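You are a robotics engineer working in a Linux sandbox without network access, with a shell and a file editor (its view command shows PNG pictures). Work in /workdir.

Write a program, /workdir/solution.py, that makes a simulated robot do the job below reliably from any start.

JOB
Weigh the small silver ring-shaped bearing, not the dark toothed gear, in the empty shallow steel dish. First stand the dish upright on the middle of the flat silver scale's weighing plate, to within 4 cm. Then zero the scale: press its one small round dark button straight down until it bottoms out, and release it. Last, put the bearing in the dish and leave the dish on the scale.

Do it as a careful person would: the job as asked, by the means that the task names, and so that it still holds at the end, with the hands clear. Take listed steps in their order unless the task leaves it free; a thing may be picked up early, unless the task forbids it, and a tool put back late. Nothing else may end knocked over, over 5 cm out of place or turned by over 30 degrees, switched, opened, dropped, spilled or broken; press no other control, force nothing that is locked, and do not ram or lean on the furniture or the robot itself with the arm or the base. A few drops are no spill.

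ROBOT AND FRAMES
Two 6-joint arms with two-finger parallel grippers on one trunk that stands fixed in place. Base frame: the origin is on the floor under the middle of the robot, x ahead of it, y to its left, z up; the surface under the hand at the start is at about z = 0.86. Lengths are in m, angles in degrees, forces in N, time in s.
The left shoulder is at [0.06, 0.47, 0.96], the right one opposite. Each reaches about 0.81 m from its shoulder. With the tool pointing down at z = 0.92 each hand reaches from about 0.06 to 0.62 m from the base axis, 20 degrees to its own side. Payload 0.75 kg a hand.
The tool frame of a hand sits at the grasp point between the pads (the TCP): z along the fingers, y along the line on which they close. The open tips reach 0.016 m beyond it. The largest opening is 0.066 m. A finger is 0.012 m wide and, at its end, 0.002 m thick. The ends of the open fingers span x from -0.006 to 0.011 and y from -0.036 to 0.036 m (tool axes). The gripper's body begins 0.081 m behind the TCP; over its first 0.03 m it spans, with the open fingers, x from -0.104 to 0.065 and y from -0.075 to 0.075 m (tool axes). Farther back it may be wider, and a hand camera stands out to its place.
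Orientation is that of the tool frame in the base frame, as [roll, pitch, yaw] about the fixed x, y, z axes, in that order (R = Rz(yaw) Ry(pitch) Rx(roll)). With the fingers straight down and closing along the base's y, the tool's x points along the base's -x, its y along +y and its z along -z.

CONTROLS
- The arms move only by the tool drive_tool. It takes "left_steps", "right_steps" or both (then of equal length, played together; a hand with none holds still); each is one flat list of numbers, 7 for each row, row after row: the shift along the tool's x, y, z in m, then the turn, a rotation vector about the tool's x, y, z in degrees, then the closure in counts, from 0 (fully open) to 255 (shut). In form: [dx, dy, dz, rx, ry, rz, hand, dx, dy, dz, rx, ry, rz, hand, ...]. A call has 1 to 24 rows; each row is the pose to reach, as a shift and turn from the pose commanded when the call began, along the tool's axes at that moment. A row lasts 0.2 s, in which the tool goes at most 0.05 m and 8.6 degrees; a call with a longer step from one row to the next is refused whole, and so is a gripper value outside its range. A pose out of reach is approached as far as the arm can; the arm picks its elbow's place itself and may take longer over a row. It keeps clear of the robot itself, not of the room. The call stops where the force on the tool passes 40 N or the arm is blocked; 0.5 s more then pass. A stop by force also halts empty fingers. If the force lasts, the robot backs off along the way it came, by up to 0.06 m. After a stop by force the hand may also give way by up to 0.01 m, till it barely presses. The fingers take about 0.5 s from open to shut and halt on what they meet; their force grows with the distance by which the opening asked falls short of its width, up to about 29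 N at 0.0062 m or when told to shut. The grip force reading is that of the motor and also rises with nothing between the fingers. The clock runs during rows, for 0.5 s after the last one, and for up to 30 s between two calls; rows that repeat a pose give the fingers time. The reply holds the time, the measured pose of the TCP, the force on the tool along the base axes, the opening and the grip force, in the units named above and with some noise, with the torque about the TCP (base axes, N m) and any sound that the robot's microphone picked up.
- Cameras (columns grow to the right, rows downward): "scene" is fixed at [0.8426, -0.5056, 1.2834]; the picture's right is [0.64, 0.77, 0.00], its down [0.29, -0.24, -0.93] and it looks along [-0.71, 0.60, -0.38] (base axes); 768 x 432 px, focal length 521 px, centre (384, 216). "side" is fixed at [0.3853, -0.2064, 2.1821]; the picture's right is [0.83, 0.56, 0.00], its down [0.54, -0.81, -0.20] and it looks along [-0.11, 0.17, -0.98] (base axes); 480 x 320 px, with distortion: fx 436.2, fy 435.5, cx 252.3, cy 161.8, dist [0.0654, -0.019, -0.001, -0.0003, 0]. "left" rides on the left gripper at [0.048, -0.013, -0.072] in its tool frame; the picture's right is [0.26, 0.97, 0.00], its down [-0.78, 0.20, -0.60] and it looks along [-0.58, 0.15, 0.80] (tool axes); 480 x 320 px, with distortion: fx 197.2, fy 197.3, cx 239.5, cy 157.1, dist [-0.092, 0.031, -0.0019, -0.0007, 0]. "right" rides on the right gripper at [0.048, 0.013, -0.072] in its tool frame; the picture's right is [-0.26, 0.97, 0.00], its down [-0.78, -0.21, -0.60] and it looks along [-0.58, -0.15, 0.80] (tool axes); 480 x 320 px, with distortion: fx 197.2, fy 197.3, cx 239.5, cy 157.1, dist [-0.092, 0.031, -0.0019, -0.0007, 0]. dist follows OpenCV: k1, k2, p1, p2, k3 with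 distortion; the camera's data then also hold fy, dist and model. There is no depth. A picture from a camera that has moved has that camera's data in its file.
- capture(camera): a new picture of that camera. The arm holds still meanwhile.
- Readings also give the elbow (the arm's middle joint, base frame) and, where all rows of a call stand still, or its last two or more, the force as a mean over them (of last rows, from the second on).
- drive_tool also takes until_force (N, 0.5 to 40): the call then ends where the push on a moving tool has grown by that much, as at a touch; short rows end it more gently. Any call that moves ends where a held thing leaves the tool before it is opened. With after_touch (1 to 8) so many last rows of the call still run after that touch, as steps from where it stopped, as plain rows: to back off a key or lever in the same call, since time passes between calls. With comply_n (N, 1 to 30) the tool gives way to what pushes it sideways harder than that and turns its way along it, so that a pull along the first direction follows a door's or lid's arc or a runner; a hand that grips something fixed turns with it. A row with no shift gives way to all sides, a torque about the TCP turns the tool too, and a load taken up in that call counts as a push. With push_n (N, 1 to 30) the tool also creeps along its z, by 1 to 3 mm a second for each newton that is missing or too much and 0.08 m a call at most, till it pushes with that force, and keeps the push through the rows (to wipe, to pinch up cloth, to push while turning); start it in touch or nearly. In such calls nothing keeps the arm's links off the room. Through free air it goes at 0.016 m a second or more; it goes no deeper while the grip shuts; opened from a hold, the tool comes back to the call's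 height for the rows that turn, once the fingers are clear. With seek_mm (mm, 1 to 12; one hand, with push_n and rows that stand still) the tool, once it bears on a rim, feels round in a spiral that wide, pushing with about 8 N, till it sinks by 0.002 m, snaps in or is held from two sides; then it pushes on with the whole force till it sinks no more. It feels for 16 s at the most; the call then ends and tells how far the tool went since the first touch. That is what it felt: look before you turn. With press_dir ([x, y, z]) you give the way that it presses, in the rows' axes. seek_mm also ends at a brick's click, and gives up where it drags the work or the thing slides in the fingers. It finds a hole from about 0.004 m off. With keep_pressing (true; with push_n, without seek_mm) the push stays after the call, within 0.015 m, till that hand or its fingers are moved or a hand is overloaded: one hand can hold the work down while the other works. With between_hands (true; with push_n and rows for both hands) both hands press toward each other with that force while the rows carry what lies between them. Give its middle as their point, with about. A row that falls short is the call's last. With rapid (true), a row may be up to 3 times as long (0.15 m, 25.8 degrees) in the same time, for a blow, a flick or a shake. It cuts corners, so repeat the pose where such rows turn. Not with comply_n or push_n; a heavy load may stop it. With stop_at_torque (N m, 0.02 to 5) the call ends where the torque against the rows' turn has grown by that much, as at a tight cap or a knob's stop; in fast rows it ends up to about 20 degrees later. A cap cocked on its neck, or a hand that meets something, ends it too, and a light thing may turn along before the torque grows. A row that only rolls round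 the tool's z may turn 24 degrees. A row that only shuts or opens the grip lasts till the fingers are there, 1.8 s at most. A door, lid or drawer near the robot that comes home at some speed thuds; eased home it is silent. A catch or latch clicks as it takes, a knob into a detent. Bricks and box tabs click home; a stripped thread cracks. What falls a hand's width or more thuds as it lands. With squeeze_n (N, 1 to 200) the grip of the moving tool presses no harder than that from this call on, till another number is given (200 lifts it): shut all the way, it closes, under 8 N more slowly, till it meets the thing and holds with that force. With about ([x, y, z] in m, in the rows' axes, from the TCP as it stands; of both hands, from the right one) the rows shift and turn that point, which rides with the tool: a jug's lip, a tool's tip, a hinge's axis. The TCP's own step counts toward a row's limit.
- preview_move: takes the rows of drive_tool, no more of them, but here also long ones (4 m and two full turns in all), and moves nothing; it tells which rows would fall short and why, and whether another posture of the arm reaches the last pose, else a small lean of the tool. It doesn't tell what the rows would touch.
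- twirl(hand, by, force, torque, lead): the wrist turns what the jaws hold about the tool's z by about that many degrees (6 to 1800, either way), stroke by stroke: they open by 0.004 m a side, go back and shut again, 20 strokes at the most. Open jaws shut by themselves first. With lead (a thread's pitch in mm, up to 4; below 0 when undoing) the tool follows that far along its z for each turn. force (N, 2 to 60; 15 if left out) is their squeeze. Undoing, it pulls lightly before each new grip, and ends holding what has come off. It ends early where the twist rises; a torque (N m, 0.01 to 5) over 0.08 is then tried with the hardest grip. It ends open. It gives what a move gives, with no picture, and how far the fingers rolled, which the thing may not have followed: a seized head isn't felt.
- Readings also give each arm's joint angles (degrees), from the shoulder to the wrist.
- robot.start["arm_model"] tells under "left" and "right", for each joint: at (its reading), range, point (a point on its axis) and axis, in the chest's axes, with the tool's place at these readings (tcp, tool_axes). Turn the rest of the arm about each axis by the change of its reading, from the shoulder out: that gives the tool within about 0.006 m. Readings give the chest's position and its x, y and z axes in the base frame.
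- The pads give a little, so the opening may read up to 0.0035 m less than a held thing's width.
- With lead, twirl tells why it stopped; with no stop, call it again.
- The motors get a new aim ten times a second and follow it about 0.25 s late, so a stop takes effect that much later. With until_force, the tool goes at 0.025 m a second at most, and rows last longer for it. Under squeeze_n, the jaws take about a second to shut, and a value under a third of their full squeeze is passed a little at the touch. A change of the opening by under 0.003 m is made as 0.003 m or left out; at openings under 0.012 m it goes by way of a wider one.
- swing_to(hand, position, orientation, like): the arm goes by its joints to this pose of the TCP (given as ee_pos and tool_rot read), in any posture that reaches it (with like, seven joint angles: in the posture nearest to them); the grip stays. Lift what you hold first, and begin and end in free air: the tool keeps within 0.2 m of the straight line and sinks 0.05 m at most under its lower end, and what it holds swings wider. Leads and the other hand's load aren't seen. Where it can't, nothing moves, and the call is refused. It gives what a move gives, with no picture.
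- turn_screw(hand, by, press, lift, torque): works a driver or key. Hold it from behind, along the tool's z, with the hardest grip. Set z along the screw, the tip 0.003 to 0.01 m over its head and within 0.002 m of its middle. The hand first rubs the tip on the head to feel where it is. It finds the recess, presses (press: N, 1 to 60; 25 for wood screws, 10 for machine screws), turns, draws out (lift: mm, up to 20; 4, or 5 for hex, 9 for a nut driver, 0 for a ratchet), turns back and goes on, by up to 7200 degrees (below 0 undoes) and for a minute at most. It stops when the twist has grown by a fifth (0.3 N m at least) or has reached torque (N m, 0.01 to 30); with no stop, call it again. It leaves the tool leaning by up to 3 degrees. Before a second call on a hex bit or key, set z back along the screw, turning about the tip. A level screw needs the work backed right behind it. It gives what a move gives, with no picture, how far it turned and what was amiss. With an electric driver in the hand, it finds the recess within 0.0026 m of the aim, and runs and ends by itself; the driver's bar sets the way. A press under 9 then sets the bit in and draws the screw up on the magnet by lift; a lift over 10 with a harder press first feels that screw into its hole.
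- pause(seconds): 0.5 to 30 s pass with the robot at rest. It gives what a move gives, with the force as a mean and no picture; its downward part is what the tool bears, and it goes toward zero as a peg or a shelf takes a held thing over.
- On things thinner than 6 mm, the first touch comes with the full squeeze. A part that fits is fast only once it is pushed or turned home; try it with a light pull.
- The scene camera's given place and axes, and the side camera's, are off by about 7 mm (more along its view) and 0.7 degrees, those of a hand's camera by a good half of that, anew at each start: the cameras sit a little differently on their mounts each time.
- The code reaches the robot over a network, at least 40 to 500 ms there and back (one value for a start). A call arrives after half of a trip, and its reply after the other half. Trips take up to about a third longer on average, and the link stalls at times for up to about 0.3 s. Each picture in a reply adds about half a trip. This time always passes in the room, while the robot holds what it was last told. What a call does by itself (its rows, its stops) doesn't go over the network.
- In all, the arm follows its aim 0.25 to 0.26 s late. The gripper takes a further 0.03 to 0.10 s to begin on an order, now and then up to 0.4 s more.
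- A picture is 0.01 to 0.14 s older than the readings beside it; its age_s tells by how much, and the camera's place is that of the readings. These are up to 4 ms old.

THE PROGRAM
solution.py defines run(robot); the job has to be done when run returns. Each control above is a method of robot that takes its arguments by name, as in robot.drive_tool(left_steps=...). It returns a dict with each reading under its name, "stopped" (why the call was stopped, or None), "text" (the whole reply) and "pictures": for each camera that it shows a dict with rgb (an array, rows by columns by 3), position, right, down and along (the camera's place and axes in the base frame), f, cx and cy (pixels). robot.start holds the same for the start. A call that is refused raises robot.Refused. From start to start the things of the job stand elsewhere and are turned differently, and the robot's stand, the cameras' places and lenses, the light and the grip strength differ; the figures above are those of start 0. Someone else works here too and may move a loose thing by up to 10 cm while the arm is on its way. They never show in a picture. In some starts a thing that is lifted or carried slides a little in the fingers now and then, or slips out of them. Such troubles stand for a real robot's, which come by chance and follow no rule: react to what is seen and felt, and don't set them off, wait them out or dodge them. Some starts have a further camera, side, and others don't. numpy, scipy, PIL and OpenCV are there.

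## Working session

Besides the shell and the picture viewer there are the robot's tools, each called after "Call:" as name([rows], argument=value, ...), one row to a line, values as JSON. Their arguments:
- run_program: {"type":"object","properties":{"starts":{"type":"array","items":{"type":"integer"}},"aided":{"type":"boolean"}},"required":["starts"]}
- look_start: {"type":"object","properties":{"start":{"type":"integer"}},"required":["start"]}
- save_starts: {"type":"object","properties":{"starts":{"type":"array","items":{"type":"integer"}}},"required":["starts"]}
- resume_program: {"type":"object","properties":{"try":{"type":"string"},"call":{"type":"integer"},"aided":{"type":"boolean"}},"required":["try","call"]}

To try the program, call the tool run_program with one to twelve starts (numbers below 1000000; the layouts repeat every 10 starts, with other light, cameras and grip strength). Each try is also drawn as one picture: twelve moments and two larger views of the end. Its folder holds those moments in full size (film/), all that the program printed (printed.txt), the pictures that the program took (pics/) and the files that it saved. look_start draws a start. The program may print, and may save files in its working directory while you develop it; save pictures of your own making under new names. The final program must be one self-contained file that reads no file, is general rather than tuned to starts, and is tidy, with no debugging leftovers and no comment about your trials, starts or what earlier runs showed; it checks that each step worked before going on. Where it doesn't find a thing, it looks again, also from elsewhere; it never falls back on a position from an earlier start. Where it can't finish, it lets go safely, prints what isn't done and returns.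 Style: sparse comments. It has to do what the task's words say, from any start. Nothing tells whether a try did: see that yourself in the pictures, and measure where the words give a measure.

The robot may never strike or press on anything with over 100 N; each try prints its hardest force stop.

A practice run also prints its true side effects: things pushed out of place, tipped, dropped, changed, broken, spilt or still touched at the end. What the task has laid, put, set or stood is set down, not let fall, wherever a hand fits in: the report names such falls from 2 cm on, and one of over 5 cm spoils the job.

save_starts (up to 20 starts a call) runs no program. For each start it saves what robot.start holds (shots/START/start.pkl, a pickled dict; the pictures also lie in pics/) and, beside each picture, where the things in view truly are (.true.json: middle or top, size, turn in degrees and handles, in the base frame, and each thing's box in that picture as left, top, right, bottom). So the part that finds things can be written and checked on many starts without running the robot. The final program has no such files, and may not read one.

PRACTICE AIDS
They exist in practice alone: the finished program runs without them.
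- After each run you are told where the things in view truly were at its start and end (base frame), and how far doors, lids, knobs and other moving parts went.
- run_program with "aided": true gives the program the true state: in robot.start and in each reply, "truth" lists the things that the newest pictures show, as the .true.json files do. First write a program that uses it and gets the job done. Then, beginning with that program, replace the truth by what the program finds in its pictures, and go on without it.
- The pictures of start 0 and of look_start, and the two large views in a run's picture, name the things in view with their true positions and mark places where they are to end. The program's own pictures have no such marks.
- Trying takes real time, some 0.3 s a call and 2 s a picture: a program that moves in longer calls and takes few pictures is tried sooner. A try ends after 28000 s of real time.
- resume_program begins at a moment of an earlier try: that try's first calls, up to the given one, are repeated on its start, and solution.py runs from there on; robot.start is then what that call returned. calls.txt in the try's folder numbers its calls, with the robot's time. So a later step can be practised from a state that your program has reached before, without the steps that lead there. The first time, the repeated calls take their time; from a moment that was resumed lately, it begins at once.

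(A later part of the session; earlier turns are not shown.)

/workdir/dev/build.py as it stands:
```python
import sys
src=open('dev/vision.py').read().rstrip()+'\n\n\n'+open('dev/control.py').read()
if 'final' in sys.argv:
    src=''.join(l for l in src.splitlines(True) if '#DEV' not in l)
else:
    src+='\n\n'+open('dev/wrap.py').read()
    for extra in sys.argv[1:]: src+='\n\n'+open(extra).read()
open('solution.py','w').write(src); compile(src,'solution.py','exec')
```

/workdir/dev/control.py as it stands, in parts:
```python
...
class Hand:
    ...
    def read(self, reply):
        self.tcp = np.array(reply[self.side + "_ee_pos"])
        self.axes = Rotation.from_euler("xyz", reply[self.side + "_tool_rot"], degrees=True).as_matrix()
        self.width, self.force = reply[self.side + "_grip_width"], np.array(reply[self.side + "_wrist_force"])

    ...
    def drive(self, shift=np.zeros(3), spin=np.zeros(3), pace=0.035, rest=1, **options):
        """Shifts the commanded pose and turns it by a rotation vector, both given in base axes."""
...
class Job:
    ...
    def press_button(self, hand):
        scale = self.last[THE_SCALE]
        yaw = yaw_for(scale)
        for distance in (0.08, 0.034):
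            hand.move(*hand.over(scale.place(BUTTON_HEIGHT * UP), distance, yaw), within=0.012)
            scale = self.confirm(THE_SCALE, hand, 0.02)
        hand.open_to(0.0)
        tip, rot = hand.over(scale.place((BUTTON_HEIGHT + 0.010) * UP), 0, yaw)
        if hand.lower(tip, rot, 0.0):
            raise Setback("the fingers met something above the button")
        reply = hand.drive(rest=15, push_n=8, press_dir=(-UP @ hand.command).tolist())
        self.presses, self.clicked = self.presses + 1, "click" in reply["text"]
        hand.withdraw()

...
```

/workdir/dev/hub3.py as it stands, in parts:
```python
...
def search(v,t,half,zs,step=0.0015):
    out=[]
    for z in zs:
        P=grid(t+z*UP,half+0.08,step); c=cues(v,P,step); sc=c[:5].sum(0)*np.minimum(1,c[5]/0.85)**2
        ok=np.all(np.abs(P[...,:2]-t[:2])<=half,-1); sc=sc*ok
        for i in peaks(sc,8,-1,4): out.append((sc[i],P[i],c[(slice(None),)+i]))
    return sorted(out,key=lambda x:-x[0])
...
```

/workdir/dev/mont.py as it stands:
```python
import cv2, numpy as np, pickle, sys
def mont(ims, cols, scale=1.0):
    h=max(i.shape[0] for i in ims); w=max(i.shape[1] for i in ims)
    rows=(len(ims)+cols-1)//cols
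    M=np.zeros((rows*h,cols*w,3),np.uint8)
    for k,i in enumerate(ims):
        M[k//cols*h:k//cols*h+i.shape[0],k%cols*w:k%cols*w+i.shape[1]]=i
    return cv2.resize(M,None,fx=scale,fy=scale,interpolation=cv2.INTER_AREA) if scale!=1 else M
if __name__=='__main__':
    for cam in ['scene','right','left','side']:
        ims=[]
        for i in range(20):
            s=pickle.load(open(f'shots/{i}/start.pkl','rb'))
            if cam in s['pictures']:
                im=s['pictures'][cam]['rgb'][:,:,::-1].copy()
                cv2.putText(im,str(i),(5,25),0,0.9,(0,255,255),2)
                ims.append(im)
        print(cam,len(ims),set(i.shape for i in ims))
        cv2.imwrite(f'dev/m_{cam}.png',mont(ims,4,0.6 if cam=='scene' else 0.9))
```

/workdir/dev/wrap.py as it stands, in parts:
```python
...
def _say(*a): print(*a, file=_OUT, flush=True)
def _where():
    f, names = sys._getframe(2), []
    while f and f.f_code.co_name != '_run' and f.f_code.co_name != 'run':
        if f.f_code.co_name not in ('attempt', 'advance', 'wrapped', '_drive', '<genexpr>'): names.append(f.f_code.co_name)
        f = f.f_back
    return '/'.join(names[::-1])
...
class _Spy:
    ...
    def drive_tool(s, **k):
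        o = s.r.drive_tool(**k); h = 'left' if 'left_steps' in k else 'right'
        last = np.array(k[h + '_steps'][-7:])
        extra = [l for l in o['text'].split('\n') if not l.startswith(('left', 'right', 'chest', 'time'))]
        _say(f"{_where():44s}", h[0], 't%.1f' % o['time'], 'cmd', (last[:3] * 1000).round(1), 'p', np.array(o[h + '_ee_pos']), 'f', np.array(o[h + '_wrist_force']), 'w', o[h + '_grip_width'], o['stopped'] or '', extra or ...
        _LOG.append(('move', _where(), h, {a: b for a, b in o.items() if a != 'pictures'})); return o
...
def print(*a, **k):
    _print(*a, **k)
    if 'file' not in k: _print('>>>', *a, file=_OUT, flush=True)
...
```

```bash
cd /workdir; cat > dev/summ.py <<'E'
import sys,glob,pickle,numpy as np
from scipy.spatial.transform import Rotation as Ro
N=('steel parts dish','flanged bearing','parts scale','spur gear')
for run in sorted(sum([glob.glob(a) for a in sys.argv[1:]],[])):
    L=pickle.load(open(run+'/log.pkl','rb')); pos={}; ev=[]; foot=[]; tilt=[]; bz=[]; fm={}; sc={}; free=0; rel=[]; prev=None; lastw='start'; wd=[]; btn=None
    for e in L:
        if e[0]=='cap': lastw=e[1]
        if e[0]=='find' and lastw!='start':
            k=e[1][0]+('c' if 'confirm' in lastw else '')
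            sc.setdefault(k,[]).append(e[3]['score'] if e[3] else 0)
        if e[0] not in('move','cap'): continue
        o=e[3]; w=e[1]; T={}
        for t in o.get('truth',[]):
            if t['name'] in N and t['centre'][2]>0.8: T[t['name']]=t
        h=e[2]; held=e[0]=='move' and o[h+'_grip_width']<0.035 and 'press' not in w
        for n,t in T.items():
            c=np.array(t['centre'])
            if n in pos and np.linalg.norm(c-pos[n])>0.006 and not(held and n in N[:2]): ev.append((n.split()[-1],w.split('/')[0]+'/'+w.split('/')[-2],((c-pos[n])*1000).round().astype(int).tolist()))
            pos[n]=c
        if e[0]!='move': continue
        f=o[h+'_wrist_force']
        if 'lower' in w or w=='press_button/drive': k=w.split('/')[0][:6]; fm[k]=max(fm.get(k,0),f[2])
        else: free=max(free,np.linalg.norm(f))
        if 'grasp' in w: wd.append(o[h+'_grip_width'])
        if w=='press_button/drive':
            b=[t for t in o.get('truth',[]) if 'button' in t['name']]; btn=(b and b[0]['now'],'click' in o['text'])
        if 'place_dish/carry' in w and N[0] in T: foot.append(T[N[0]]['foot_top_z'][0]); tilt.append(T[N[0]]['tilt'])
        if 'put_bearing/carry' in w and N[1] in T: bz.append(T[N[1]]['foot_top_z'][0])
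        if w in('place_dish/open_to/drive','put_bearing/open_to/drive') and prev is not None and prev[1]:
            t=prev[0].get(N[w[1]=='u']); rel.append(t and (t['foot_top_z'][0],t['tilt']))
        prev=(T,held)
    mm=lambda v:(min(v),max(v)) if v else None
    print(run[5:],'foot',mm(foot),'tilt',mm(tilt),'bz',mm(bz),'rel',rel,'F',list(fm.values()),'free %.0f'%free,'w',wd,btn)
    print('      ',{k:round(float(min(x for x in v if x)),2) for k,v in sc.items() if any(v)},'none',{k:v.count(0) for k,v in sc.items() if 0 in v},ev)
E
python dev/summ.py 'runs/007_*'
```

```text
007_start102 foot (0.899, 0.901) tilt (3, 3) bz (0.936, 0.945) rel [(0.876, 2), (0.892, 1)] F [13.8, 10.9, 22.4, 16.7] free 25 w [0.0023, 0.0277] (0.002, True)
       {'s': 0.93, 'd': 1.97, 'dc': 2.14, 'sc': 0.81, 'b': 0.73, 'bc': 0.84} none {'dc': 1} [('dish', 'place_dish/move', [-56, -35, 0])]
007_start113 foot (0.902, 0.909) tilt (1, 2) bz (0.939, 0.95) rel [(0.876, 2), (0.893, 2)] F [11.7, 14.1, 16.3, 13.9] free 29 w [0.0038, 0.0266] (0.002, True)
       {'s': 0.97, 'd': 1.67, 'dc': 1.8, 'sc': 0.84, 'b': 0.7, 'bc': 0.84} none {} []
007_start127 foot (0.897, 0.907) tilt (1, 2) bz (0.937, 0.949) rel [(0.876, 2), (0.892, 4)] F [9.8, 13.2, 19.9, 14.2] free 26 w [0.0024, 0.0286] (0.002, True)
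       {'s': 0.85, 'd': 1.68, 'dc': 1.9, 'sc': 0.8, 'b': 0.75, 'bc': 0.87} none {} []
007_start130 foot (0.896, 0.91) tilt (1, 2) bz (0.937, 0.953) rel [(0.877, 1), (0.892, 1)] F [12.5, 12.1, 18.1, 12.8] free 27 w [0.0036, 0.0277] (0.002, True)
       {'s': 0.91, 'd': 1.65, 'dc': 1.81, 'sc': 0.72, 'b': 0.66, 'bc': 0.88} none {} []
007_start141 foot (0.896, 0.904) tilt (1, 2) bz (0.936, 0.943) rel [(0.876, 1), (0.892, 3)] F [11.6, 14.6, 21.9, 15.8] free 30 w [0.0024, 0.0285] (0.002, True)
       {'s': 0.92, 'd': 2.06, 'dc': 1.83, 'sc': 0.79, 'b': 0.74, 'bc': 0.85} none {} []
007_start159 foot (0.895, 0.913) tilt (4, 6) bz (0.935, 0.946) rel [(0.874, 4), (0.891, 4)] F [10.3, 12.9, 14.8, 16.2] free 31 w [0.0024, 0.0286] (0.002, True)
       {'s': 0.91, 'd': 2.06, 'dc': 1.91, 'sc': 0.86, 'b': 0.7, 'bc': 0.86} none {} []
007_start165 foot (0.897, 0.91) tilt (1, 4) bz (0.937, 0.947) rel [(0.876, 2), (0.892, 2)] F [9.1, 14.5, 23.1, 17.6] free 26 w [0.0023, 0.0281] (0.002, True)
       {'s': 0.94, 'd': 1.92, 'dc': 2.03, 'sc': 0.78, 'b': 0.74, 'bc': 0.9} none {} []
007_start176 foot (0.894, 0.907) tilt (3, 5) bz (0.935, 0.943) rel [(0.874, 3), (0.892, 4)] F [12.2, 11.9, 17.1, 14.9] free 24 w [0.0024, 0.0282] (0.002, True)
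       {'s': 0.89, 'd': 1.9, 'dc': 2.24, 'sc': 0.78, 'b': 0.74, 'bc': 0.85} none {} []
007_start188 foot (0.896, 0.906) tilt (2, 3) bz (0.937, 0.949) rel [(0.875, 3), (0.891, 5)] F [11.3, 12.7, 22.1, 16.7] free 24 w [0.0024, 0.0288] (0.002, True)
       {'s': 0.93, 'd': 1.85, 'dc': 1.91, 'sc': 0.79, 'b': 0.7, 'bc': 0.8} none {} []
007_start54 foot (0.897, 0.902) tilt (1, 3) bz (0.937, 0.946) rel [(0.876, 2), (0.891, 5)] F [9.5, 12.5, 21.3, 14.3] free 35 w [0.0024, 0.0286] (0.002, True)
       {'s': 0.95, 'd': 1.93, 'dc': 2.1, 'sc': 0.84, 'b': 0.68, 'bc': 0.88} none {} []
```

```bash
cd /workdir; cat > dev/slide.py <<'E'
import sys,glob,pickle,numpy as np
from scipy.spatial.transform import Rotation as Ro
for run in sorted(sum([glob.glob(a) for a in sys.argv[1:]],[])):
    L=pickle.load(open(run+'/log.pkl','rb')); out=[]; name=None
    for e in L:
        if e[0]!='move': continue
        h,o=e[2],e[3]; R=Ro.from_euler('xyz',o[h+'_tool_rot'],degrees=True).as_matrix()
        if 'grasp' in e[1]: name='steel parts dish' if 'dish' in e[1] else 'flanged bearing'; ref=None; out.append([name.split()[-1]])
        elif 'open_to' in e[1]: name=None
        d=[t for t in o.get('truth',[]) if t['name']==name]
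        if not d: continue
        off=(np.array(d[0]['centre'])-o[h+'_ee_pos'])@R
        if ref is None: ref=off
        else: out[-1].append(int(round(1000*(off-ref)[2])))
    print(run[5:],' '.join(' '.join(map(str,x[:12])) for x in out))
E
python dev/slide.py 'runs/007_*'; awk '{print}' runs/007_start54/out.txt | grep -E 'f \[' | python -c "
import sys,re,numpy as np
for l in sys.stdin:
    f=np.array(re.search(r' f \[(.*?)\]',l).group(1).split(),float)
    if np.linalg.norm(f)>27: print(l[:170].rstrip())
"; grep -h "WARN\|heard" runs/007_*/out.txt | grep -o "\[.heard.*" | sort | uniq -c
```

```text
007_start102 dish 1 2 1 2 1 1 1 1 1 1 2 bearing 0 -1 0 0 1 0 1 1 1 1 1
007_start113 dish 1 0 0 1 1 1 0 0 0 0 1 bearing 0 1 0 0 0 0 0 0 0 0 0
007_start127 dish 0 1 1 1 1 2 2 2 2 1 0 bearing 0 0 0 0 1 1 1 1 0 1 1
007_start130 dish 0 0 0 1 1 1 2 2 2 2 0 bearing 0 1 0 1 1 1 1 1 1 1 1
007_start141 dish 2 2 1 1 0 0 1 0 1 0 0 bearing 0 0 0 0 0 0 0 0 0 0 0
007_start159 dish 1 1 1 1 1 1 1 2 0 1 1 bearing 0 0 0 0 0 0 0 0 0 0 0
007_start165 dish 0 0 0 1 0 1 1 1 1 1 0 bearing 0 -1 -1 0 -1 0 -1 -1 -1 -1 -1
007_start176 dish 1 1 2 1 1 2 2 3 2 2 2 bearing 0 0 0 0 0 0 -1 -1 0 0 0
007_start188 dish 1 1 0 1 1 1 0 0 0 1 0 bearing 0 0 0 0 0 -1 0 0 -1 0 0
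007_start54 dish 0 0 1 1 2 2 3 3 4 3 3 bearing -1 0 0 0 1 1 1 1 1 1 1
place_dish/move/drive                        r t51.9 cmd [-0.9  2.5 -6.6] p [0.315  0.0875 0.9286] f [13.2 32.5 -1.9] w 0.0024
place_dish/carry/move/drive                  r t54.8 cmd [-57.6 -22.9 -16.4] p [0.3353 0.0254 0.9418] f [11.6 24.3 -2.1] w 0.0024
put_bearing/lower/drive                      r t131.4 cmd [-4.   4.8  8. ] p [ 0.4448 -0.1032  0.948 ] f [-19.2 -18.2  -5.7] w 0.0282
locate/look_from/travel/move/drive           r t149.2 cmd [  3.1  -0.2 -28.7] p [ 0.4469 -0.1034  0.976 ] f [21.5 19.9  5.4] w 0.066
     10 ['heard: click']
```

```bash
cd /workdir; python - <<'E'
c=open('dev/control.py').read()
def rep(a,b):
    global c
    assert c.count(a)==1,(c.count(a),a)
    c=c.replace(a,b)
rep("reply = hand.drive(rest=15, push_n=8, press_dir","reply = hand.drive(rest=15, push_n=min(8 + 5 * self.presses, 18), press_dir")
open('dev/control.py','w').write(c)
E
cat > dev/x_slip.py <<'E'
import random
_rng = random.Random()
_todo = {'place_dish/carry': _rng.randint(1, 4), 'put_bearing/carry': _rng.randint(1, 4)}
print('slips at', _todo)
_dt = _Spy.drive_tool
def _slipping(s, **k):
    w = _where()
    for key in _todo:
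        if key in w:
            _todo[key] -= 1
            if _todo[key] == 0:
                h = 'left_steps' if 'left_steps' in k else 'right_steps'
                s.r.drive_tool(**{h: [0, 0, 0, 0, 0, 0, 60] * 3}); _say('SLIP')
    return _dt(s, **k)
_Spy.drive_tool = _slipping
E
sed -i "s/'_drive', '<genexpr>')/'_drive', '<genexpr>', '_slipping', 'drive_tool')/" dev/wrap.py
python dev/build.py dev/x_slip.py
```

```text
(no output)
```

Call:
run_program(starts=[200,211,222,233,246,258], aided=true)

```text
start 200: the program ran to its end; ended at 230 s after 166 calls; force stops 0; side effects: none; picture: runs/008_start200/film.png
truly, at the start (base frame, m): steel parts dish middle [0.391, 0.199, 0.881], turned -58.0 degrees; parts scale pan top [0.388, -0.1, 0.878], turned -90.0 degrees; parts scale tare button middle [0.284, -0.155, 0.879], slid to -0.0 (shut 0.0, open 0.002); flanged bearing middle [0.384, -0.257, 0.864], turned -32.0 degrees; parts scale middle [0.37, -0.1, 0.869], turned -90.0 degrees; spur gear middle [0.44, -0.28, 0.866], turned -90.0 degrees; cap screw middle [0.537, -0.388, 0.864], turned -152.0 degrees; cap screw middle [0.564, -0.365, 0.864], turned -97.0 degrees; rubber test mat middle [0.655, -0.103, 0.861], turned -90.0 degrees; gear drawer middle [0.455, -0.06, 0.71], slid to 0.0 (shut 0.0, open 0.4); cap screw middle [0.57, -0.437, 0.864], turned -42.0 degrees
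truly, at the end (base frame, m): steel parts dish middle [0.395, -0.101, 0.899], turned -55.0 degrees; parts scale pan top [0.388, -0.1, 0.878], turned -90.0 degrees; parts scale tare button middle [0.284, -0.155, 0.879], slid to -0.0 (shut 0.0, open 0.002); flanged bearing middle [0.398, -0.098, 0.896], turned -30.0 degrees; spur gear middle [0.44, -0.28, 0.866], turned -90.0 degrees; parts scale middle [0.37, -0.1, 0.869], turned -90.0 degrees; cap screw middle [0.537, -0.388, 0.864], turned -152.0 degrees; cap screw middle [0.564, -0.365, 0.864], turned -97.0 degrees; cap screw middle [0.57, -0.437, 0.864], turned -42.0 degrees
truly, parts that move: parts scale tare button slides from 0 (shut) to 2 (open) mm: -0 at the start, -0 to 2 on the way, -0 at the end; gear drawer slides from 0 (shut) to 400 (open) mm: 0 at the start, 0 to 0 on the way, 0 at the end
slips at {'place_dish/carry': 3, 'put_bearing/carry': 2}
Setback: the left hand lost its load.
Setback: the right hand lost its load.
digits 2
Done: the bearing lies in the dish on the zeroed scale.

start 211: the program ran to its end; ended at 241 s after 165 calls; force stops 0; side effects: none; picture: runs/008_start211/film.png
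truly, at the start (base frame, m): steel parts dish middle [0.326, 0.229, 0.881], turned -70.0 degrees; parts scale pan top [0.388, -0.1, 0.878], turned -90.0 degrees; parts scale tare button middle [0.284, -0.155, 0.879], slid to -0.0 (shut 0.0, open 0.002); flanged bearing middle [0.267, -0.356, 0.864], turned 180.0 degrees; parts scale middle [0.37, -0.1, 0.869], turned -90.0 degrees; spur gear middle [0.44, -0.28, 0.866], turned -90.0 degrees; cap screw middle [0.537, -0.388, 0.864], turned -152.0 degrees; cap screw middle [0.564, -0.365, 0.864], turned -97.0 degrees
truly, at the end (base frame, m): steel parts dish middle [0.396, -0.1, 0.899], turned -72.0 degrees; parts scale pan top [0.388, -0.1, 0.878], turned -90.0 degrees; parts scale tare button middle [0.284, -0.155, 0.879], slid to -0.0 (shut 0.0, open 0.002); flanged bearing middle [0.396, -0.1, 0.896], turned 157.0 degrees; spur gear middle [0.44, -0.28, 0.866], turned -90.0 degrees; parts scale middle [0.37, -0.1, 0.869], turned -90.0 degrees; cap screw middle [0.537, -0.388, 0.864], turned -152.0 degrees; cap screw middle [0.564, -0.365, 0.864], turned -97.0 degrees; cap screw middle [0.57, -0.437, 0.864], turned -42.0 degrees
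truly, parts that move: parts scale tare button slides from 0 (shut) to 2 (open) mm: -0 at the start, -0 to 2 on the way, -0 at the end; gear drawer slides from 0 (shut) to 400 (open) mm: 0 at the start, 0 to 0 on the way, 0 at the end; wheel drawer slides from 0 (shut) to 400 (open) mm: 0 at the start, 0 to 0 on the way, 0 at the end
slips at {'place_dish/carry': 2, 'put_bearing/carry': 1}
Setback: the left hand lost its load.
Setback: the right hand lost its load.
digits 2
Done: the bearing lies in the dish on the zeroed scale.

start 222: the program ran to its end; ended at 384 s after 212 calls; force stops 0; side effects: none; picture: runs/008_start222/film.png
truly, at the start (base frame, m): steel parts dish middle [0.433, 0.147, 0.881], turned 141.0 degrees; parts scale pan top [0.388, -0.15, 0.878], turned -90.0 degrees; parts scale tare button middle [0.284, -0.205, 0.879], slid to -0.0 (shut 0.0, open 0.002); flanged bearing middle [0.279, -0.324, 0.864], turned 166.0 degrees; parts scale middle [0.37, -0.15, 0.869], turned -90.0 degrees; spur gear middle [0.44, -0.33, 0.866], turned -90.0 degrees; spur gear middle [0.36, -0.08, 0.695], turned -170.0 degrees; gear drawer middle [0.455, -0.11, 0.71], slid to 0.0 (shut 0.0, open 0.4); spur gear middle [0.36, -0.17, 0.695], turned -114.0 degrees; cap screw middle [0.537, -0.438, 0.864], turned -152.0 degrees; cap screw middle [0.564, -0.415, 0.864], turned -97.0 degrees
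truly, at the end (base frame, m): steel parts dish middle [0.412, -0.03, 0.891], turned 149.0 degrees; parts scale pan top [0.388, -0.15, 0.878], turned -90.0 degrees; parts scale tare button middle [0.284, -0.205, 0.879], slid to -0.0 (shut 0.0, open 0.002); flanged bearing middle [0.279, -0.324, 0.864], turned 166.0 degrees; spur gear middle [0.44, -0.33, 0.866], turned -90.0 degrees; parts scale middle [0.37, -0.15, 0.869], turned -90.0 degrees; cap screw middle [0.537, -0.438, 0.864], turned -152.0 degrees; cap screw middle [0.564, -0.415, 0.864], turned -97.0 degrees; spur gear middle [0.37, -0.27, 0.695], turned -58.0 degrees; cap screw middle [0.57, -0.487, 0.864], turned -42.0 degrees; spur gear middle [0.36, -0.17, 0.695], turned -114.0 degrees
truly, parts that move: parts scale tare button slides from 0 (shut) to 2 (open) mm: -0 at the start, -0 to -0 on the way, -0 at the end; gear drawer slides from 0 (shut) to 400 (open) mm: 0 at the start, 0 to 0 on the way, 0 at the end
slips at {'place_dish/carry': 4, 'put_bearing/carry': 3}
Setback: the left hand lost its load.
Setback: the dish is not where it was.
Setback: the dish is not where it was.
Setback: the dish is not where it was.
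Setback: the dish is not where it was.
Setback: the dish is not where it was.
Setback: the dish is not where it was.
Setback: the dish is not where it was.
Setback: the dish is not where it was.
Setback: the dish is not where it was.
Setback: the dish is not where it was.
Setback: the dish is not where it was.
Setback: the dish is not where it was.
Setback: the dish is not where it was.
Setback: the dish is not where it was.
Setback: the dish is not where it was.
Not done: stand the dish on the scale, zero the scale, put the bearing in the dish.

start 233: the program ran to its end; ended at 178 s after 131 calls; force stops 0; side effects: none; picture: runs/008_start233/film.png
truly, at the start (base frame, m): steel parts dish middle [0.417, 0.089, 0.881], turned -8.0 degrees; parts scale pan top [0.438, -0.1, 0.878], turned -90.0 degrees; parts scale tare button middle [0.334, -0.155, 0.879], slid to -0.0 (shut 0.0, open 0.002); flanged bearing middle [0.361, -0.277, 0.864], turned 32.0 degrees; parts scale middle [0.42, -0.1, 0.869], turned -90.0 degrees; spur gear middle [0.49, -0.28, 0.866], turned -90.0 degrees; cap screw middle [0.587, -0.388, 0.864], turned -152.0 degrees; cap screw middle [0.614, -0.365, 0.864], turned -97.0 degrees; gear drawer middle [0.505, -0.06, 0.71], slid to 0.0 (shut 0.0, open 0.4)
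truly, at the end (base frame, m): steel parts dish middle [0.448, -0.098, 0.899], turned -10.0 degrees; parts scale pan top [0.438, -0.1, 0.878], turned -90.0 degrees; parts scale tare button middle [0.334, -0.155, 0.879], slid to -0.0 (shut 0.0, open 0.002); flanged bearing middle [0.448, -0.102, 0.896], turned 16.0 degrees; spur gear middle [0.49, -0.28, 0.866], turned -90.0 degrees; parts scale middle [0.42, -0.1, 0.869], turned -90.0 degrees; cap screw middle [0.587, -0.388, 0.864], turned -152.0 degrees; cap screw middle [0.614, -0.365, 0.864], turned -97.0 degrees; cap screw middle [0.62, -0.437, 0.864], turned -42.0 degrees
truly, parts that move: parts scale tare button slides from 0 (shut) to 2 (open) mm: -0 at the start, -0 to 2 on the way, -0 at the end; gear drawer slides from 0 (shut) to 400 (open) mm: 0 at the start, 0 to 0 on the way, 0 at the end
slips at {'place_dish/carry': 4, 'put_bearing/carry': 2}
Setback: the right hand lost its load.
digits 2
Done: the bearing lies in the dish on the zeroed scale.

start 246: the program ran to its end; ended at 280 s after 164 calls; force stops 0; side effects: none; picture: runs/008_start246/film.png
truly, at the start (base frame, m): steel parts dish middle [0.409, 0.25, 0.881], turned -85.0 degrees; parts scale pan top [0.388, -0.05, 0.878], turned -90.0 degrees; parts scale tare button middle [0.284, -0.105, 0.879], slid to -0.0 (shut 0.0, open 0.002); flanged bearing middle [0.25, -0.309, 0.864], turned -38.0 degrees; parts scale middle [0.37, -0.05, 0.869], turned -90.0 degrees; spur gear middle [0.44, -0.23, 0.866], turned -90.0 degrees; cap screw middle [0.537, -0.338, 0.864], turned -152.0 degrees; cap screw middle [0.564, -0.315, 0.864], turned -97.0 degrees; cap screw middle [0.57, -0.387, 0.864],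 turned -42.0 degrees; rubber test mat middle [0.655, -0.053, 0.861], turned -90.0 degrees; gear drawer middle [0.455, -0.01, 0.71], slid to 0.0 (shut 0.0, open 0.4)
truly, at the end (base frame, m): steel parts dish middle [0.394, -0.055, 0.899], turned -94.0 degrees; parts scale pan top [0.388, -0.05, 0.878], turned -90.0 degrees; parts scale tare button middle [0.284, -0.105, 0.879], slid to -0.0 (shut 0.0, open 0.002); flanged bearing middle [0.397, -0.055, 0.896], turned -19.0 degrees; spur gear middle [0.44, -0.23, 0.866], turned -90.0 degrees; cap screw middle [0.537, -0.338, 0.864], turned -152.0 degrees; parts scale middle [0.37, -0.05, 0.869], turned -90.0 degrees; cap screw middle [0.564, -0.315, 0.864], turned -97.0 degrees; cap screw middle [0.57, -0.387, 0.864], turned -42.0 degrees
truly, parts that move: parts scale tare button slides from 0 (shut) to 2 (open) mm: -0 at the start, -0 to 2 on the way, -0 at the end; gear drawer slides from 0 (shut) to 400 (open) mm: 0 at the start, 0 to 0 on the way, 0 at the end; wheel drawer slides from 0 (shut) to 400 (open) mm: 0 at the start, 0 to 0 on the way, 0 at the end
slips at {'place_dish/carry': 2, 'put_bearing/carry': 4}
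Setback: the left hand lost its load.
Setback: the right hand lost its load.
digits 2
Done: the bearing lies in the dish on the zeroed scale.

start 258: the program ran to its end; ended at 323 s after 188 calls; force stops 0; side effects: none; picture: runs/008_start258/film.png
truly, at the start (base frame, m): steel parts dish middle [0.347, 0.212, 0.881], turned 8.0 degrees; parts scale pan top [0.388, -0.1, 0.878], turned -90.0 degrees; parts scale tare button middle [0.284, -0.155, 0.879], slid to -0.0 (shut 0.0, open 0.002); flanged bearing middle [0.279, -0.222, 0.864], turned -11.0 degrees; parts scale middle [0.37, -0.1, 0.869], turned -90.0 degrees; spur gear middle [0.44, -0.28, 0.866], turned -90.0 degrees; gear drawer middle [0.455, -0.06, 0.71], slid to 0.0 (shut 0.0, open 0.4); cap screw middle [0.537, -0.388, 0.864], turned -152.0 degrees; cap screw middle [0.564, -0.365, 0.864], turned -97.0 degrees
truly, at the end (base frame, m): steel parts dish middle [0.395, -0.102, 0.899], turned 11.0 degrees; parts scale pan top [0.388, -0.1, 0.878], turned -90.0 degrees; parts scale tare button middle [0.284, -0.155, 0.879], slid to -0.0 (shut 0.0, open 0.002); flanged bearing middle [0.399, -0.102, 0.896], turned -1.0 degrees; spur gear middle [0.44, -0.28, 0.866], turned -90.0 degrees; parts scale middle [0.37, -0.1, 0.869], turned -90.0 degrees; cap screw middle [0.537, -0.388, 0.864], turned -152.0 degrees; cap screw middle [0.564, -0.365, 0.864], turned -97.0 degrees; cap screw middle [0.57, -0.437, 0.864], turned -42.0 degrees
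truly, parts that move: parts scale tare button slides from 0 (shut) to 2 (open) mm: -0 at the start, -0 to 2 on the way, -0 at the end; gear drawer slides from 0 (shut) to 400 (open) mm: 0 at the start, 0 to 0 on the way, 0 at the end
slips at {'place_dish/carry': 3, 'put_bearing/carry': 1}
Setback: the left hand lost its load.
Setback: the right hand lost its load.
Setback: the right hand lost its load.
digits 2
Done: the bearing lies in the dish on the zeroed scale.
```

```bash
cd /workdir; grep -n "SLIP" runs/008_start222/out.txt; grep -A40 SLIP runs/008_start222/out.txt | grep -v "drive  " | cut -c1-170 | head -24; python dev/logs.py runs/008_start222 6,7,9,10,11,12,14,15; echo; grep -B16 -A3 "right hand lost" runs/008_start258/out.txt | tail -22 | cut -c1-170; python dev/summ.py 'runs/008_*' | cut -c1-420
```

```text
49:SLIP
SLIP
>>> Setback: the left hand lost its load.
locate/look_from/look                        CAPTURE 5 right
    find scale 1.00 [ 0.2878 -0.2118  0.875 ] [1.   1.   0.97] [1.   1.   0.86] [ 0.3 -0.   1.8] err [ 3.8 -6.8 -3. ]
     count_digits 3
    find dish None
locate/look_from/look                        CAPTURE 6 right
    find dish 1.54 [ 0.4063 -0.044   0.9091] err [ -5.7 -14.   -2.9]
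locate/look_from/look                        CAPTURE 7 right
    find dish 1.83 [ 0.4168 -0.0395  0.8995] err [  4.8  -9.5 -12.5]
place_dish/locate/look_from/travel/move/drive r t84.4 cmd [ 78.  -85.9 -39.1] p [ 0.3111 -0.1609  1.0643] f [11.7 13.6  4.5] w 0.066  
place_dish/locate/look_from/look             CAPTURE 8 right
    find scale 1.00 [ 0.2877 -0.2127  0.8756] [1.   1.   0.95] [1.   1.   0.85] [-0.   0.1  1.7] err [ 3.7 -7.7 -2.4]
place_dish/locate/look_from/travel/move/drive r t87.2 cmd [-88.1  90.    9.3] p [ 0.3911 -0.0748  1.0627] f [-13.6 -15.7  -6.7] w 0.066  
place_dish/locate/look_from/look             CAPTURE 9 right
    find dish 1.90 [ 0.4168 -0.041   0.902 ] err [  4.8 -11.  -10. ]
place_dish/confirm/look                      CAPTURE 10 right
    find dish None
>>> Setback: the dish is not where it was.
locate/look_from/look                        CAPTURE 11 right
    find scale 1.00 [ 0.2879 -0.2126  0.8754] [1.   1.   0.98] [1.   1.   0.83] [ 0.  -0.   1.8] err [ 3.9 -7.6 -2.6]
     count_digits 3
    find dish None
locate/look_from/look                        CAPTURE 12 right

locate/look_from/travel/move/drive           r t131.6 cmd [ 59.5  57.5 -66.8] p [ 0.3076 -0.1101  1.088 ] f [-11.  -15.8 -12.2] w 0.066  
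--
take_bearing/open_to/drive                   r t228.3 cmd [0. 0. 0.] p [ 0.2821 -0.2194  0.914 ] f [3.6 3.1 5.6] w 0.0457  
take_bearing/lower/drive                     r t229.6 cmd [1.3 0.5 8. ] p [ 0.2822 -0.2185  0.908 ] f [1.9 0.5 8. ] w 0.0457  
take_bearing/lower/drive                     r t231.0 cmd [ 1.5 -0.   8. ] p [ 0.2804 -0.2199  0.8999] f [ 1.8 -0.3  5.1] w 0.0457  
take_bearing/lower/drive                     r t232.3 cmd [-0.1  0.2  8. ] p [ 0.281  -0.2191  0.8916] f [ 0.4 -0.7  6.5] w 0.0457  
take_bearing/lower/drive                     r t233.8 cmd [ 0.4 -0.   8. ] p [ 0.2813 -0.2179  0.885 ] f [2.7 1.7 7.6] w 0.0457  
take_bearing/lower/drive                     r t235.1 cmd [ 0.9 -0.6  3.8] p [ 0.2804 -0.219   0.8812] f [2.6 1.9 6.5] w 0.0457  
take_bearing/lower/drive                     r t236.5 cmd [-0.  -0.2  2.5] p [ 0.2799 -0.2195  0.878 ] f [1.9 1.  6.9] w 0.0457  
take_bearing/lower/drive                     r t237.9 cmd [-0.5 -0.   2.5] p [ 0.2799 -0.2196  0.877 ] f [ 0.7  0.  15. ] w 0.0459  
take_bearing/lower/drive                     r t239.3 cmd [-0.   0.  -2.1] p [ 0.2799 -0.2196  0.877 ] f [-1.6 -1.4  9.3] w 0.0457  
take_bearing/confirm/look                    CAPTURE 22 right
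    find bearing 0.83 [ 0.2779 -0.2195  0.8689] err [-1.1  2.5 -0.1]
take_bearing/grasp/open_to/drive             r t242.0 cmd [0. 0. 0.] p [ 0.2812 -0.2211  0.8766] f [ 1.1  0.5 10.6] w 0.0285  
put_bearing/move/drive                       r t244.4 cmd [ -1.6   1.7 -77.7] p [ 0.2768 -0.2225  0.9406] f [  0.6  -1.8 -11.2] w 0.0285  
put_bearing/move/drive                       r t245.7 cmd [ -4.8  -0.7 -13.6] p [ 0.2811 -0.2202  0.9543] f [ -0.5   1.  -10.4] w 0.0285  
SLIP
put_bearing/carry/move/drive                 r t249.2 cmd [-52.1  14.8   3.2] p [ 0.3191 -0.1819  0.966 ] f [-11.5 -11.   -5. ] w 0.0  
>>> Setback: the right hand lost its load.
let_go/let_go/withdraw/move/drive            r t251.4 cmd [ -1.9   1.3 -60. ] p [ 0.3191 -0.1824  1.012 ] f [ -0.6  -0.4 -10.1] w 0.0  
let_go/let_go/withdraw/open_to/drive         r t253.6 cmd [0. 0. 0.] p [ 0.3194 -0.1822  1.0131] f [-1.2  0.6 -9.7] w 0.066  
locate/look_from/travel/move/drive           r t255.8 cmd [-25.6  68.5 -59. ] p [ 0.3051 -0.1154  1.0883] f [ -9.9 -14.9 -11.3] w 0.066  
008_start200 foot (0.86, 0.911) tilt (0, 2) bz (0.86, 0.952) rel [(0.877, 2), (0.891, 3)] F [12.4, 12.8, 18.9, 15.7] free 23 w [0.0038, 0.0038, 0.0281, 0.0265] (0.002, True)
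       {'s': 0.92, 'd': 1.84, 'dc': 1.9, 'sc': 0.83, 'b': 0.68, 'bc': 0.72} none {} []
008_start211 foot (0.86, 0.912) tilt (0, 2) bz (0.86, 0.943) rel [(0.876, 2), (0.891, 3)] F [11.1, 12.3, 28.2, 15.9] free 29 w [0.0024, 0.0024, 0.0286, 0.0286] (0.002, True)
       {'s': 0.91, 'd': 1.71, 'dc': 1.81, 'sc': 0.79, 'b': 0.67, 'bc': 0.8} none {} []
008_start222 foot (0.845, 0.911) tilt (6, 14) bz None rel [] F [6.9] free 26 w [0.0039] None
       {'s': 0.98, 'd': 1.54, 'dc': 1.69} none {'d': 15, 'dc': 15} []
008_start233 foot (0.899, 0.908) tilt (1, 2) bz (0.86, 0.953) rel [(0.877, 1), (0.892, 3)] F [7.3, 14.8, 18.9, 15.6] free 32 w [0.0037, 0.0278, 0.0265] (0.002, True)
       {'s': 0.95, 'd': 1.76, 'dc': 1.72, 'sc': 0.69, 'b': 0.72, 'bc': 0.85} none {} []
008_start246 foot (0.86, 0.909) tilt (0, 4) bz (0.86, 0.951) rel [(0.876, 2), (0.892, 2)] F [8.0, 13.0, 17.6, 15.1] free 27 w [0.0023, 0.0023, 0.0283, 0.0283] (0.002, True)
       {'s': 0.87, 'd': 1.88, 'dc': 1.84, 'sc': 0.82, 'b': 0.62, 'bc': 0.72} none {} []
008_start258 foot (0.86, 0.923) tilt (0, 3) bz (0.86, 0.946) rel [(0.874, 3), (0.891, 5)] F [11.6, 14.6, 16.9, 13.4] free 24 w [0.0024, 0.0024, 0.0024, 0.0285, 0.0266] (0.002, True)
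       {'s': 0.92, 'd': 1.97, 'dc': 1.21, 'sc': 0.79, 'b': 0.67, 'bc': 0.82} none {} []
```

View /workdir/dev/v.png

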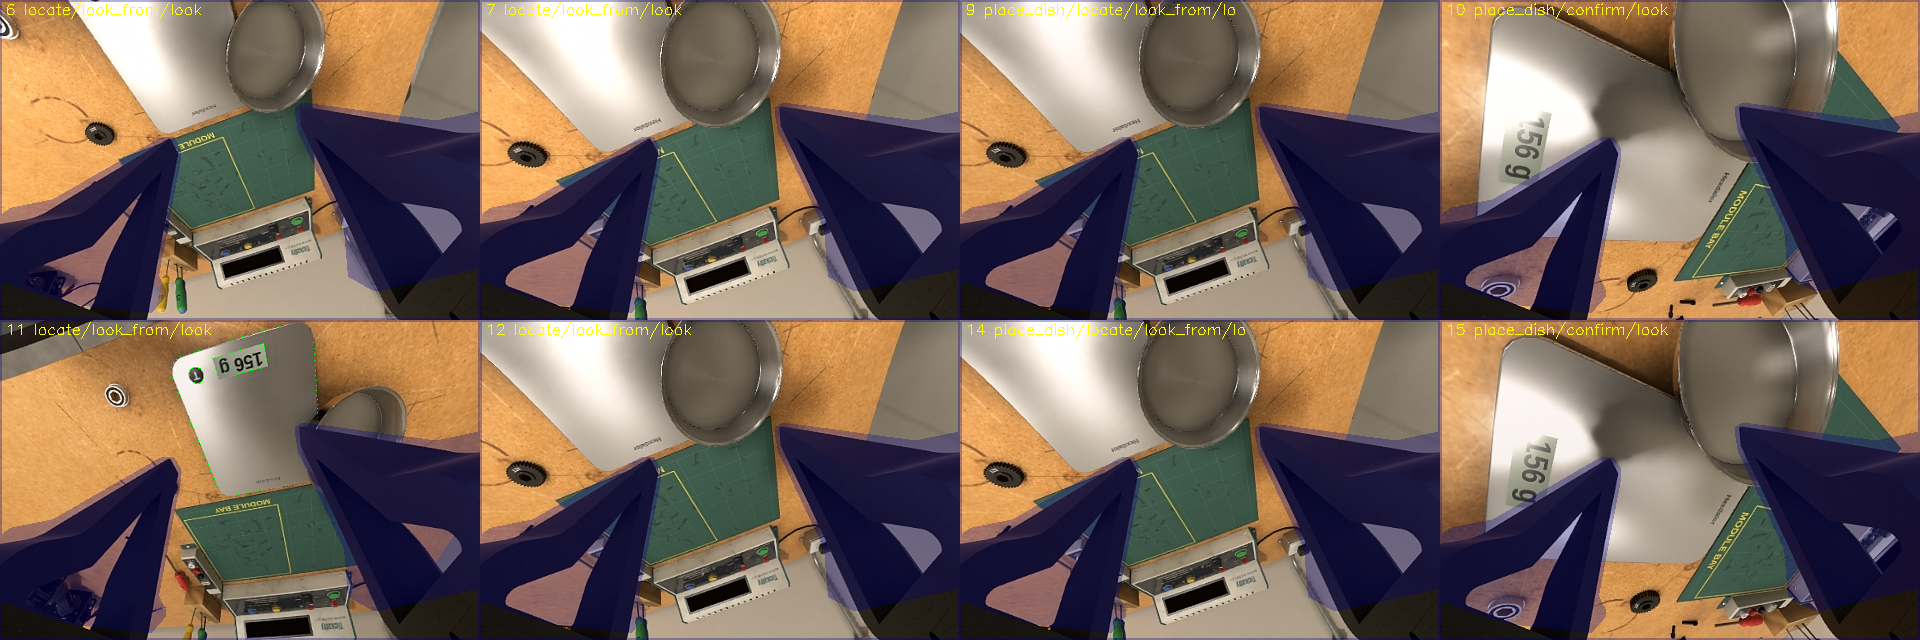

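```bash
cd /workdir; sed -n '/^SLIP/,/press_button/p' runs/008_start258/out.txt | grep -v "locate.*drive" | cut -c1-150 | head -48; python - <<'E'
import pickle
L=pickle.load(open('runs/008_start258/log.pkl','rb')); last=None
for e in L:
    if e[0]=='move':
        d=[t for t in e[3].get('truth',[]) if 'dish' in t['name']]
        if d and (d[0]['centre'],d[0]['tilt'])!=last and 60<e[3]['time']<135: last=(d[0]['centre'],d[0]['tilt']); print(e[3]['time'],e[1][:25],*last,end=' | ')
E
```

```text
SLIP
place_dish/carry/move/drive                  l t64.7 cmd [ 25.  -52.   20.6] p [0.3434 0.0867 0.9389] f [-7.7 11.8 -2.4] w 0.0  
>>> Setback: the left hand lost its load.
let_go/let_go/withdraw/move/drive            l t66.7 cmd [  0.7  -0.4 -60. ] p [0.3311 0.1031 0.9767] f [ 0.  -2.3 -8.5] w 0.0  
let_go/let_go/withdraw/open_to/drive         l t69.0 cmd [0. 0. 0.] p [0.3315 0.1031 0.9781] f [ 0.9 -2.8 -6.6] w 0.066  
locate/look_from/look                        CAPTURE 5 right
    find scale 0.97 [ 0.2831 -0.1522  0.8746] [1.   0.97 0.99] [1.   1.   0.85] [-0.   0.1 -1.3] err [-0.9  2.8 -3.4]
     count_digits 1
locate/look_from/look                        CAPTURE 6 left
    find dish 3.21 [0.3678 0.083  0.9033] err [-1.2 -4.   1.3]
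locate/look_from/look                        CAPTURE 7 left
    find dish 3.35 [0.3723 0.086  0.8983] err [ 3.3 -1.  -3.7]
place_dish/locate/look_from/look             CAPTURE 8 right
    find scale 0.98 [ 0.2832 -0.1519  0.8742] [1.   0.98 1.  ] [1.   1.   0.84] [ 0.1 -0.1 -1.2] err [-0.8  3.1 -3.8]
place_dish/locate/look_from/look             CAPTURE 9 right
    find dish 3.00 [0.3663 0.0905 0.902 ] err [-2.7  3.5  0. ]
place_dish/move/drive                        r t96.7 cmd [ 54.  -39.1  76.7] p [0.3102 0.0258 0.9386] f [ 6.7 13.7  3. ] w 0.066  
place_dish/confirm/look                      CAPTURE 10 right
    find dish 1.85 [0.3678 0.0905 0.902 ] err [-1.2  3.5  0. ]
place_dish/open_to/drive                     r t99.5 cmd [0. 0. 0.] p [0.31   0.0257 0.9382] f [ 5.5 11.8  2.6] w 0.046  
place_dish/lower/drive                       r t100.9 cmd [-2.3  0.7  8. ] p [0.3121 0.027  0.9391] f [-2.  -3.   1.9] w 0.046  
place_dish/lower/drive                       r t102.2 cmd [-1.9 -1.2  8. ] p [0.3162 0.0277 0.9362] f [-2.3 -1.9  3.7] w 0.046  
place_dish/lower/drive                       r t103.7 cmd [-0.1 -2.6  7.9] p [0.3175 0.0291 0.9295] f [0.7 3.8 7.1] w 0.046  
place_dish/lower/drive                       r t105.1 cmd [-0.1 -2.1  8. ] p [0.3169 0.0292 0.921 ] f [-1.1 -2.8  3.9] w 0.046  
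place_dish/lower/drive                       r t106.5 cmd [-0.4  0.4  8. ] p [0.3194 0.0296 0.9113] f [ -5.9 -10.7   2. ] w 0.046  
place_dish/lower/drive                       r t107.9 cmd [0.7 1.7 8. ] p [0.3229 0.0315 0.9023] f [ -7.6 -15.9   0.5] w 0.046  
place_dish/lower/drive                       r t109.3 cmd [1.8 1.5 2.6] p [0.3232 0.0358 0.9004] f [ -9.5 -17.5   0.9] w 0.046  
place_dish/lower/drive                       r t110.8 cmd [-0.1 -0.3  2.5] p [0.3233 0.036  0.8986] f [ -8.6 -16.7   0.5] w 0.046  
place_dish/lower/drive                       r t112.2 cmd [-0.2  0.   2.5] p [0.3236 0.0373 0.8967] f [ -6.5 -12.7   1.7] w 0.046  
place_dish/grasp/open_to/drive               r t114.2 cmd [0. 0. 0.] p [0.325  0.0377 0.8965] f [-2.6 -6.5  3.3] w 0.0024  
place_dish/move/drive                        r t116.4 cmd [  0.2  15.3 -37. ] p [0.3232 0.034  0.9077] f [ -1.3  -3.5 -10.3] w 0.0024  
place_dish/move/drive                        r t118.3 cmd [  1.2  14.7 -25.1] p [0.3254 0.0392 0.9321] f [  1.    0.8 -11.8] w 0.0025  
place_dish/carry/move/drive                  r t120.3 cmd [-47.8 -37.8 -20. ] p [ 0.3324 -0.0207  0.9436] f [11.4 20.  -2. ] w 0.0024  
place_dish/carry/move/drive                  r t122.3 cmd [-51.1 -43.6 -12.3] p [ 0.3416 -0.0868  0.9391] f [11.1 16.7 -4.3] w 0.0024  
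place_dish/carry/move/drive                  r t124.6 cmd [-48.3 -40.3 -16.5] p [ 0.3502 -0.1502  0.9459] f [ 0.  -2.  -1.1] w 0.0 stopped in row 5 (r
>>> Setback: the right hand lost its load.
let_go/let_go/withdraw/move/drive            r t126.8 cmd [  0.3   1.3 -60. ] p [ 0.3331 -0.1667  0.9892] f [ -0.4   0.5 -10.6] w 0.0  
let_go/let_go/withdraw/open_to/drive         r t129.1 cmd [0. 0. 0.] p [ 0.3337 -0.1664  0.9907] f [ 2.6  5.2 -6.2] w 0.066  
locate/look_from/look                        CAPTURE 11 right
    find scale 1.00 [ 0.2827 -0.1525  0.8738] [1.   1.   0.79] [1.   1.   0.84] [ 0.8 -0.2 -1.3] err [-1.3  2.5 -4.2]
     count_digits 3
    find dish 2.10 [ 0.3841 -0.0625  0.9166] err [-1.9 -3.5 -3.4]
place_dish/locate/look_from/look             CAPTURE 12 right
    find scale 0.98 [ 0.2821 -0.1553  0.8745] [1.   0.98 0.8 ] [1.   1.   0.83] [-0.   0.  -1.3] err [-1.9 -0.3 -3.5]
place_dish/locate/look_from/look             CAPTURE 13 right
    find dish 2.58 [ 0.3826 -0.0595  0.9214] err [-3.4 -0.5  1.4]
place_dish/move/drive                        r t140.8 cmd [ 54.5 -59.8  89.4] p [ 0.3298 -0.1263  0.9569] f [11.5 13.3  1.9] w 0.066  
place_dish/confirm/look                      CAPTURE 14 right
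60.1 place_dish/carry/move/dri [0.365, 0.087, 0.921] 3 | 64.7 place_dish/carry/move/dri [0.369, 0.087, 0.881] 0 | 114.2 place_dish/grasp/open_to/ [0.366, 0.091, 0.883] 2 | 116.4 place_dish/move/drive [0.364, 0.087, 0.89] 3 | 118.3 place_dish/move/drive [0.366, 0.093, 0.917] 2 | 120.3 place_dish/carry/move/dri [0.373, 0.034, 0.93] 2 | 122.3 place_dish/carry/move/dri [0.382, -0.032, 0.925] 1 | 124.6 place_dish/carry/move/dri [0.386, -0.059, 0.899] 0 | 
```

```bash
cd /workdir; grep "stopped in row" runs/008_start258/out.txt; grep -A8 "CAPTURE 14" runs/008_start258/out.txt | cut -c1-150; python dev/logs.py runs/008_start258 4,10,14,27; python dev/logs.py runs/008_start258 4,10,13,14; grep -n "CAPTURE\|find dish" runs/008_start258/out.txt | tail -12 | cut -c1-120
```

```text
place_dish/carry/move/drive                  r t124.6 cmd [-48.3 -40.3 -16.5] p [ 0.3502 -0.1502  0.9459] f [ 0.  -2.  -1.1] w 0.0 stopped in row 5 (right hand): the held thing left the tool; the commanded pose is now the measured one ['stopped in row 5 (right hand): the held thing left the tool; the commanded pose is now the measured one']
place_dish/confirm/look                      CAPTURE 14 right
    find dish 1.21 [ 0.3856 -0.058   0.9134] err [-0.4  1.  -6.6]
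place_dish/open_to/drive                     r t143.8 cmd [0. 0. 0.] p [ 0.3286 -0.1265  0.9561] f [10.6 12.2  1.6] w 0.046  
place_dish/lower/drive                       r t145.2 cmd [0.  2.6 8.1] p [ 0.3298 -0.1243  0.9573] f [-1.9 -4.5 -0.9] w 0.046  
place_dish/lower/drive                       r t146.6 cmd [-0.4  0.5  8. ] p [ 0.3322 -0.1215  0.9529] f [-5.9 -6.8  1.2] w 0.046  
place_dish/lower/drive                       r t148.0 cmd [-0.5 -0.9  8. ] p [ 0.3347 -0.1188  0.9473] f [-3.1 -2.9  4.3] w 0.046  
place_dish/lower/drive                       r t149.3 cmd [-0.5 -1.9  7.9] p [ 0.337  -0.1171  0.94  ] f [-3.1 -1.5  4.5] w 0.046  
place_dish/lower/drive                       r t150.7 cmd [-0.1 -1.8  7.9] p [ 0.3379 -0.1161  0.9307] f [-6.4 -6.3  0.8] w 0.046  
place_dish/lower/drive                       r t152.1 cmd [-0.1 -0.2  8. ] p [ 0.3413 -0.1136  0.926 ] f [ 0.8 -1.6  6.5] w 0.046  
195:locate/look_from/look                        CAPTURE 23 right
198:    find dish 2.05 [ 0.3901 -0.1034  0.9215] err [-4.9 -2.4  1.5]
200:locate/look_from/look                        CAPTURE 24 right
203:locate/look_from/look                        CAPTURE 25 right
207:take_bearing/confirm/look                    CAPTURE 26 right
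210:take_bearing/confirm/look                    CAPTURE 27 right
221:take_bearing/confirm/look                    CAPTURE 28 right
229:put_bearing/confirm/look                     CAPTURE 29 right
230:    find dish 2.08 [ 0.3961 -0.0989  0.9215] err [1.1 2.1 1.5]
245:locate/look_from/look                        CAPTURE 30 right
248:    find dish 1.97 [ 0.3901 -0.1072  0.9168] err [-4.9 -5.2 -3.2]
250:locate/look_from/look                        CAPTURE 31 right
```

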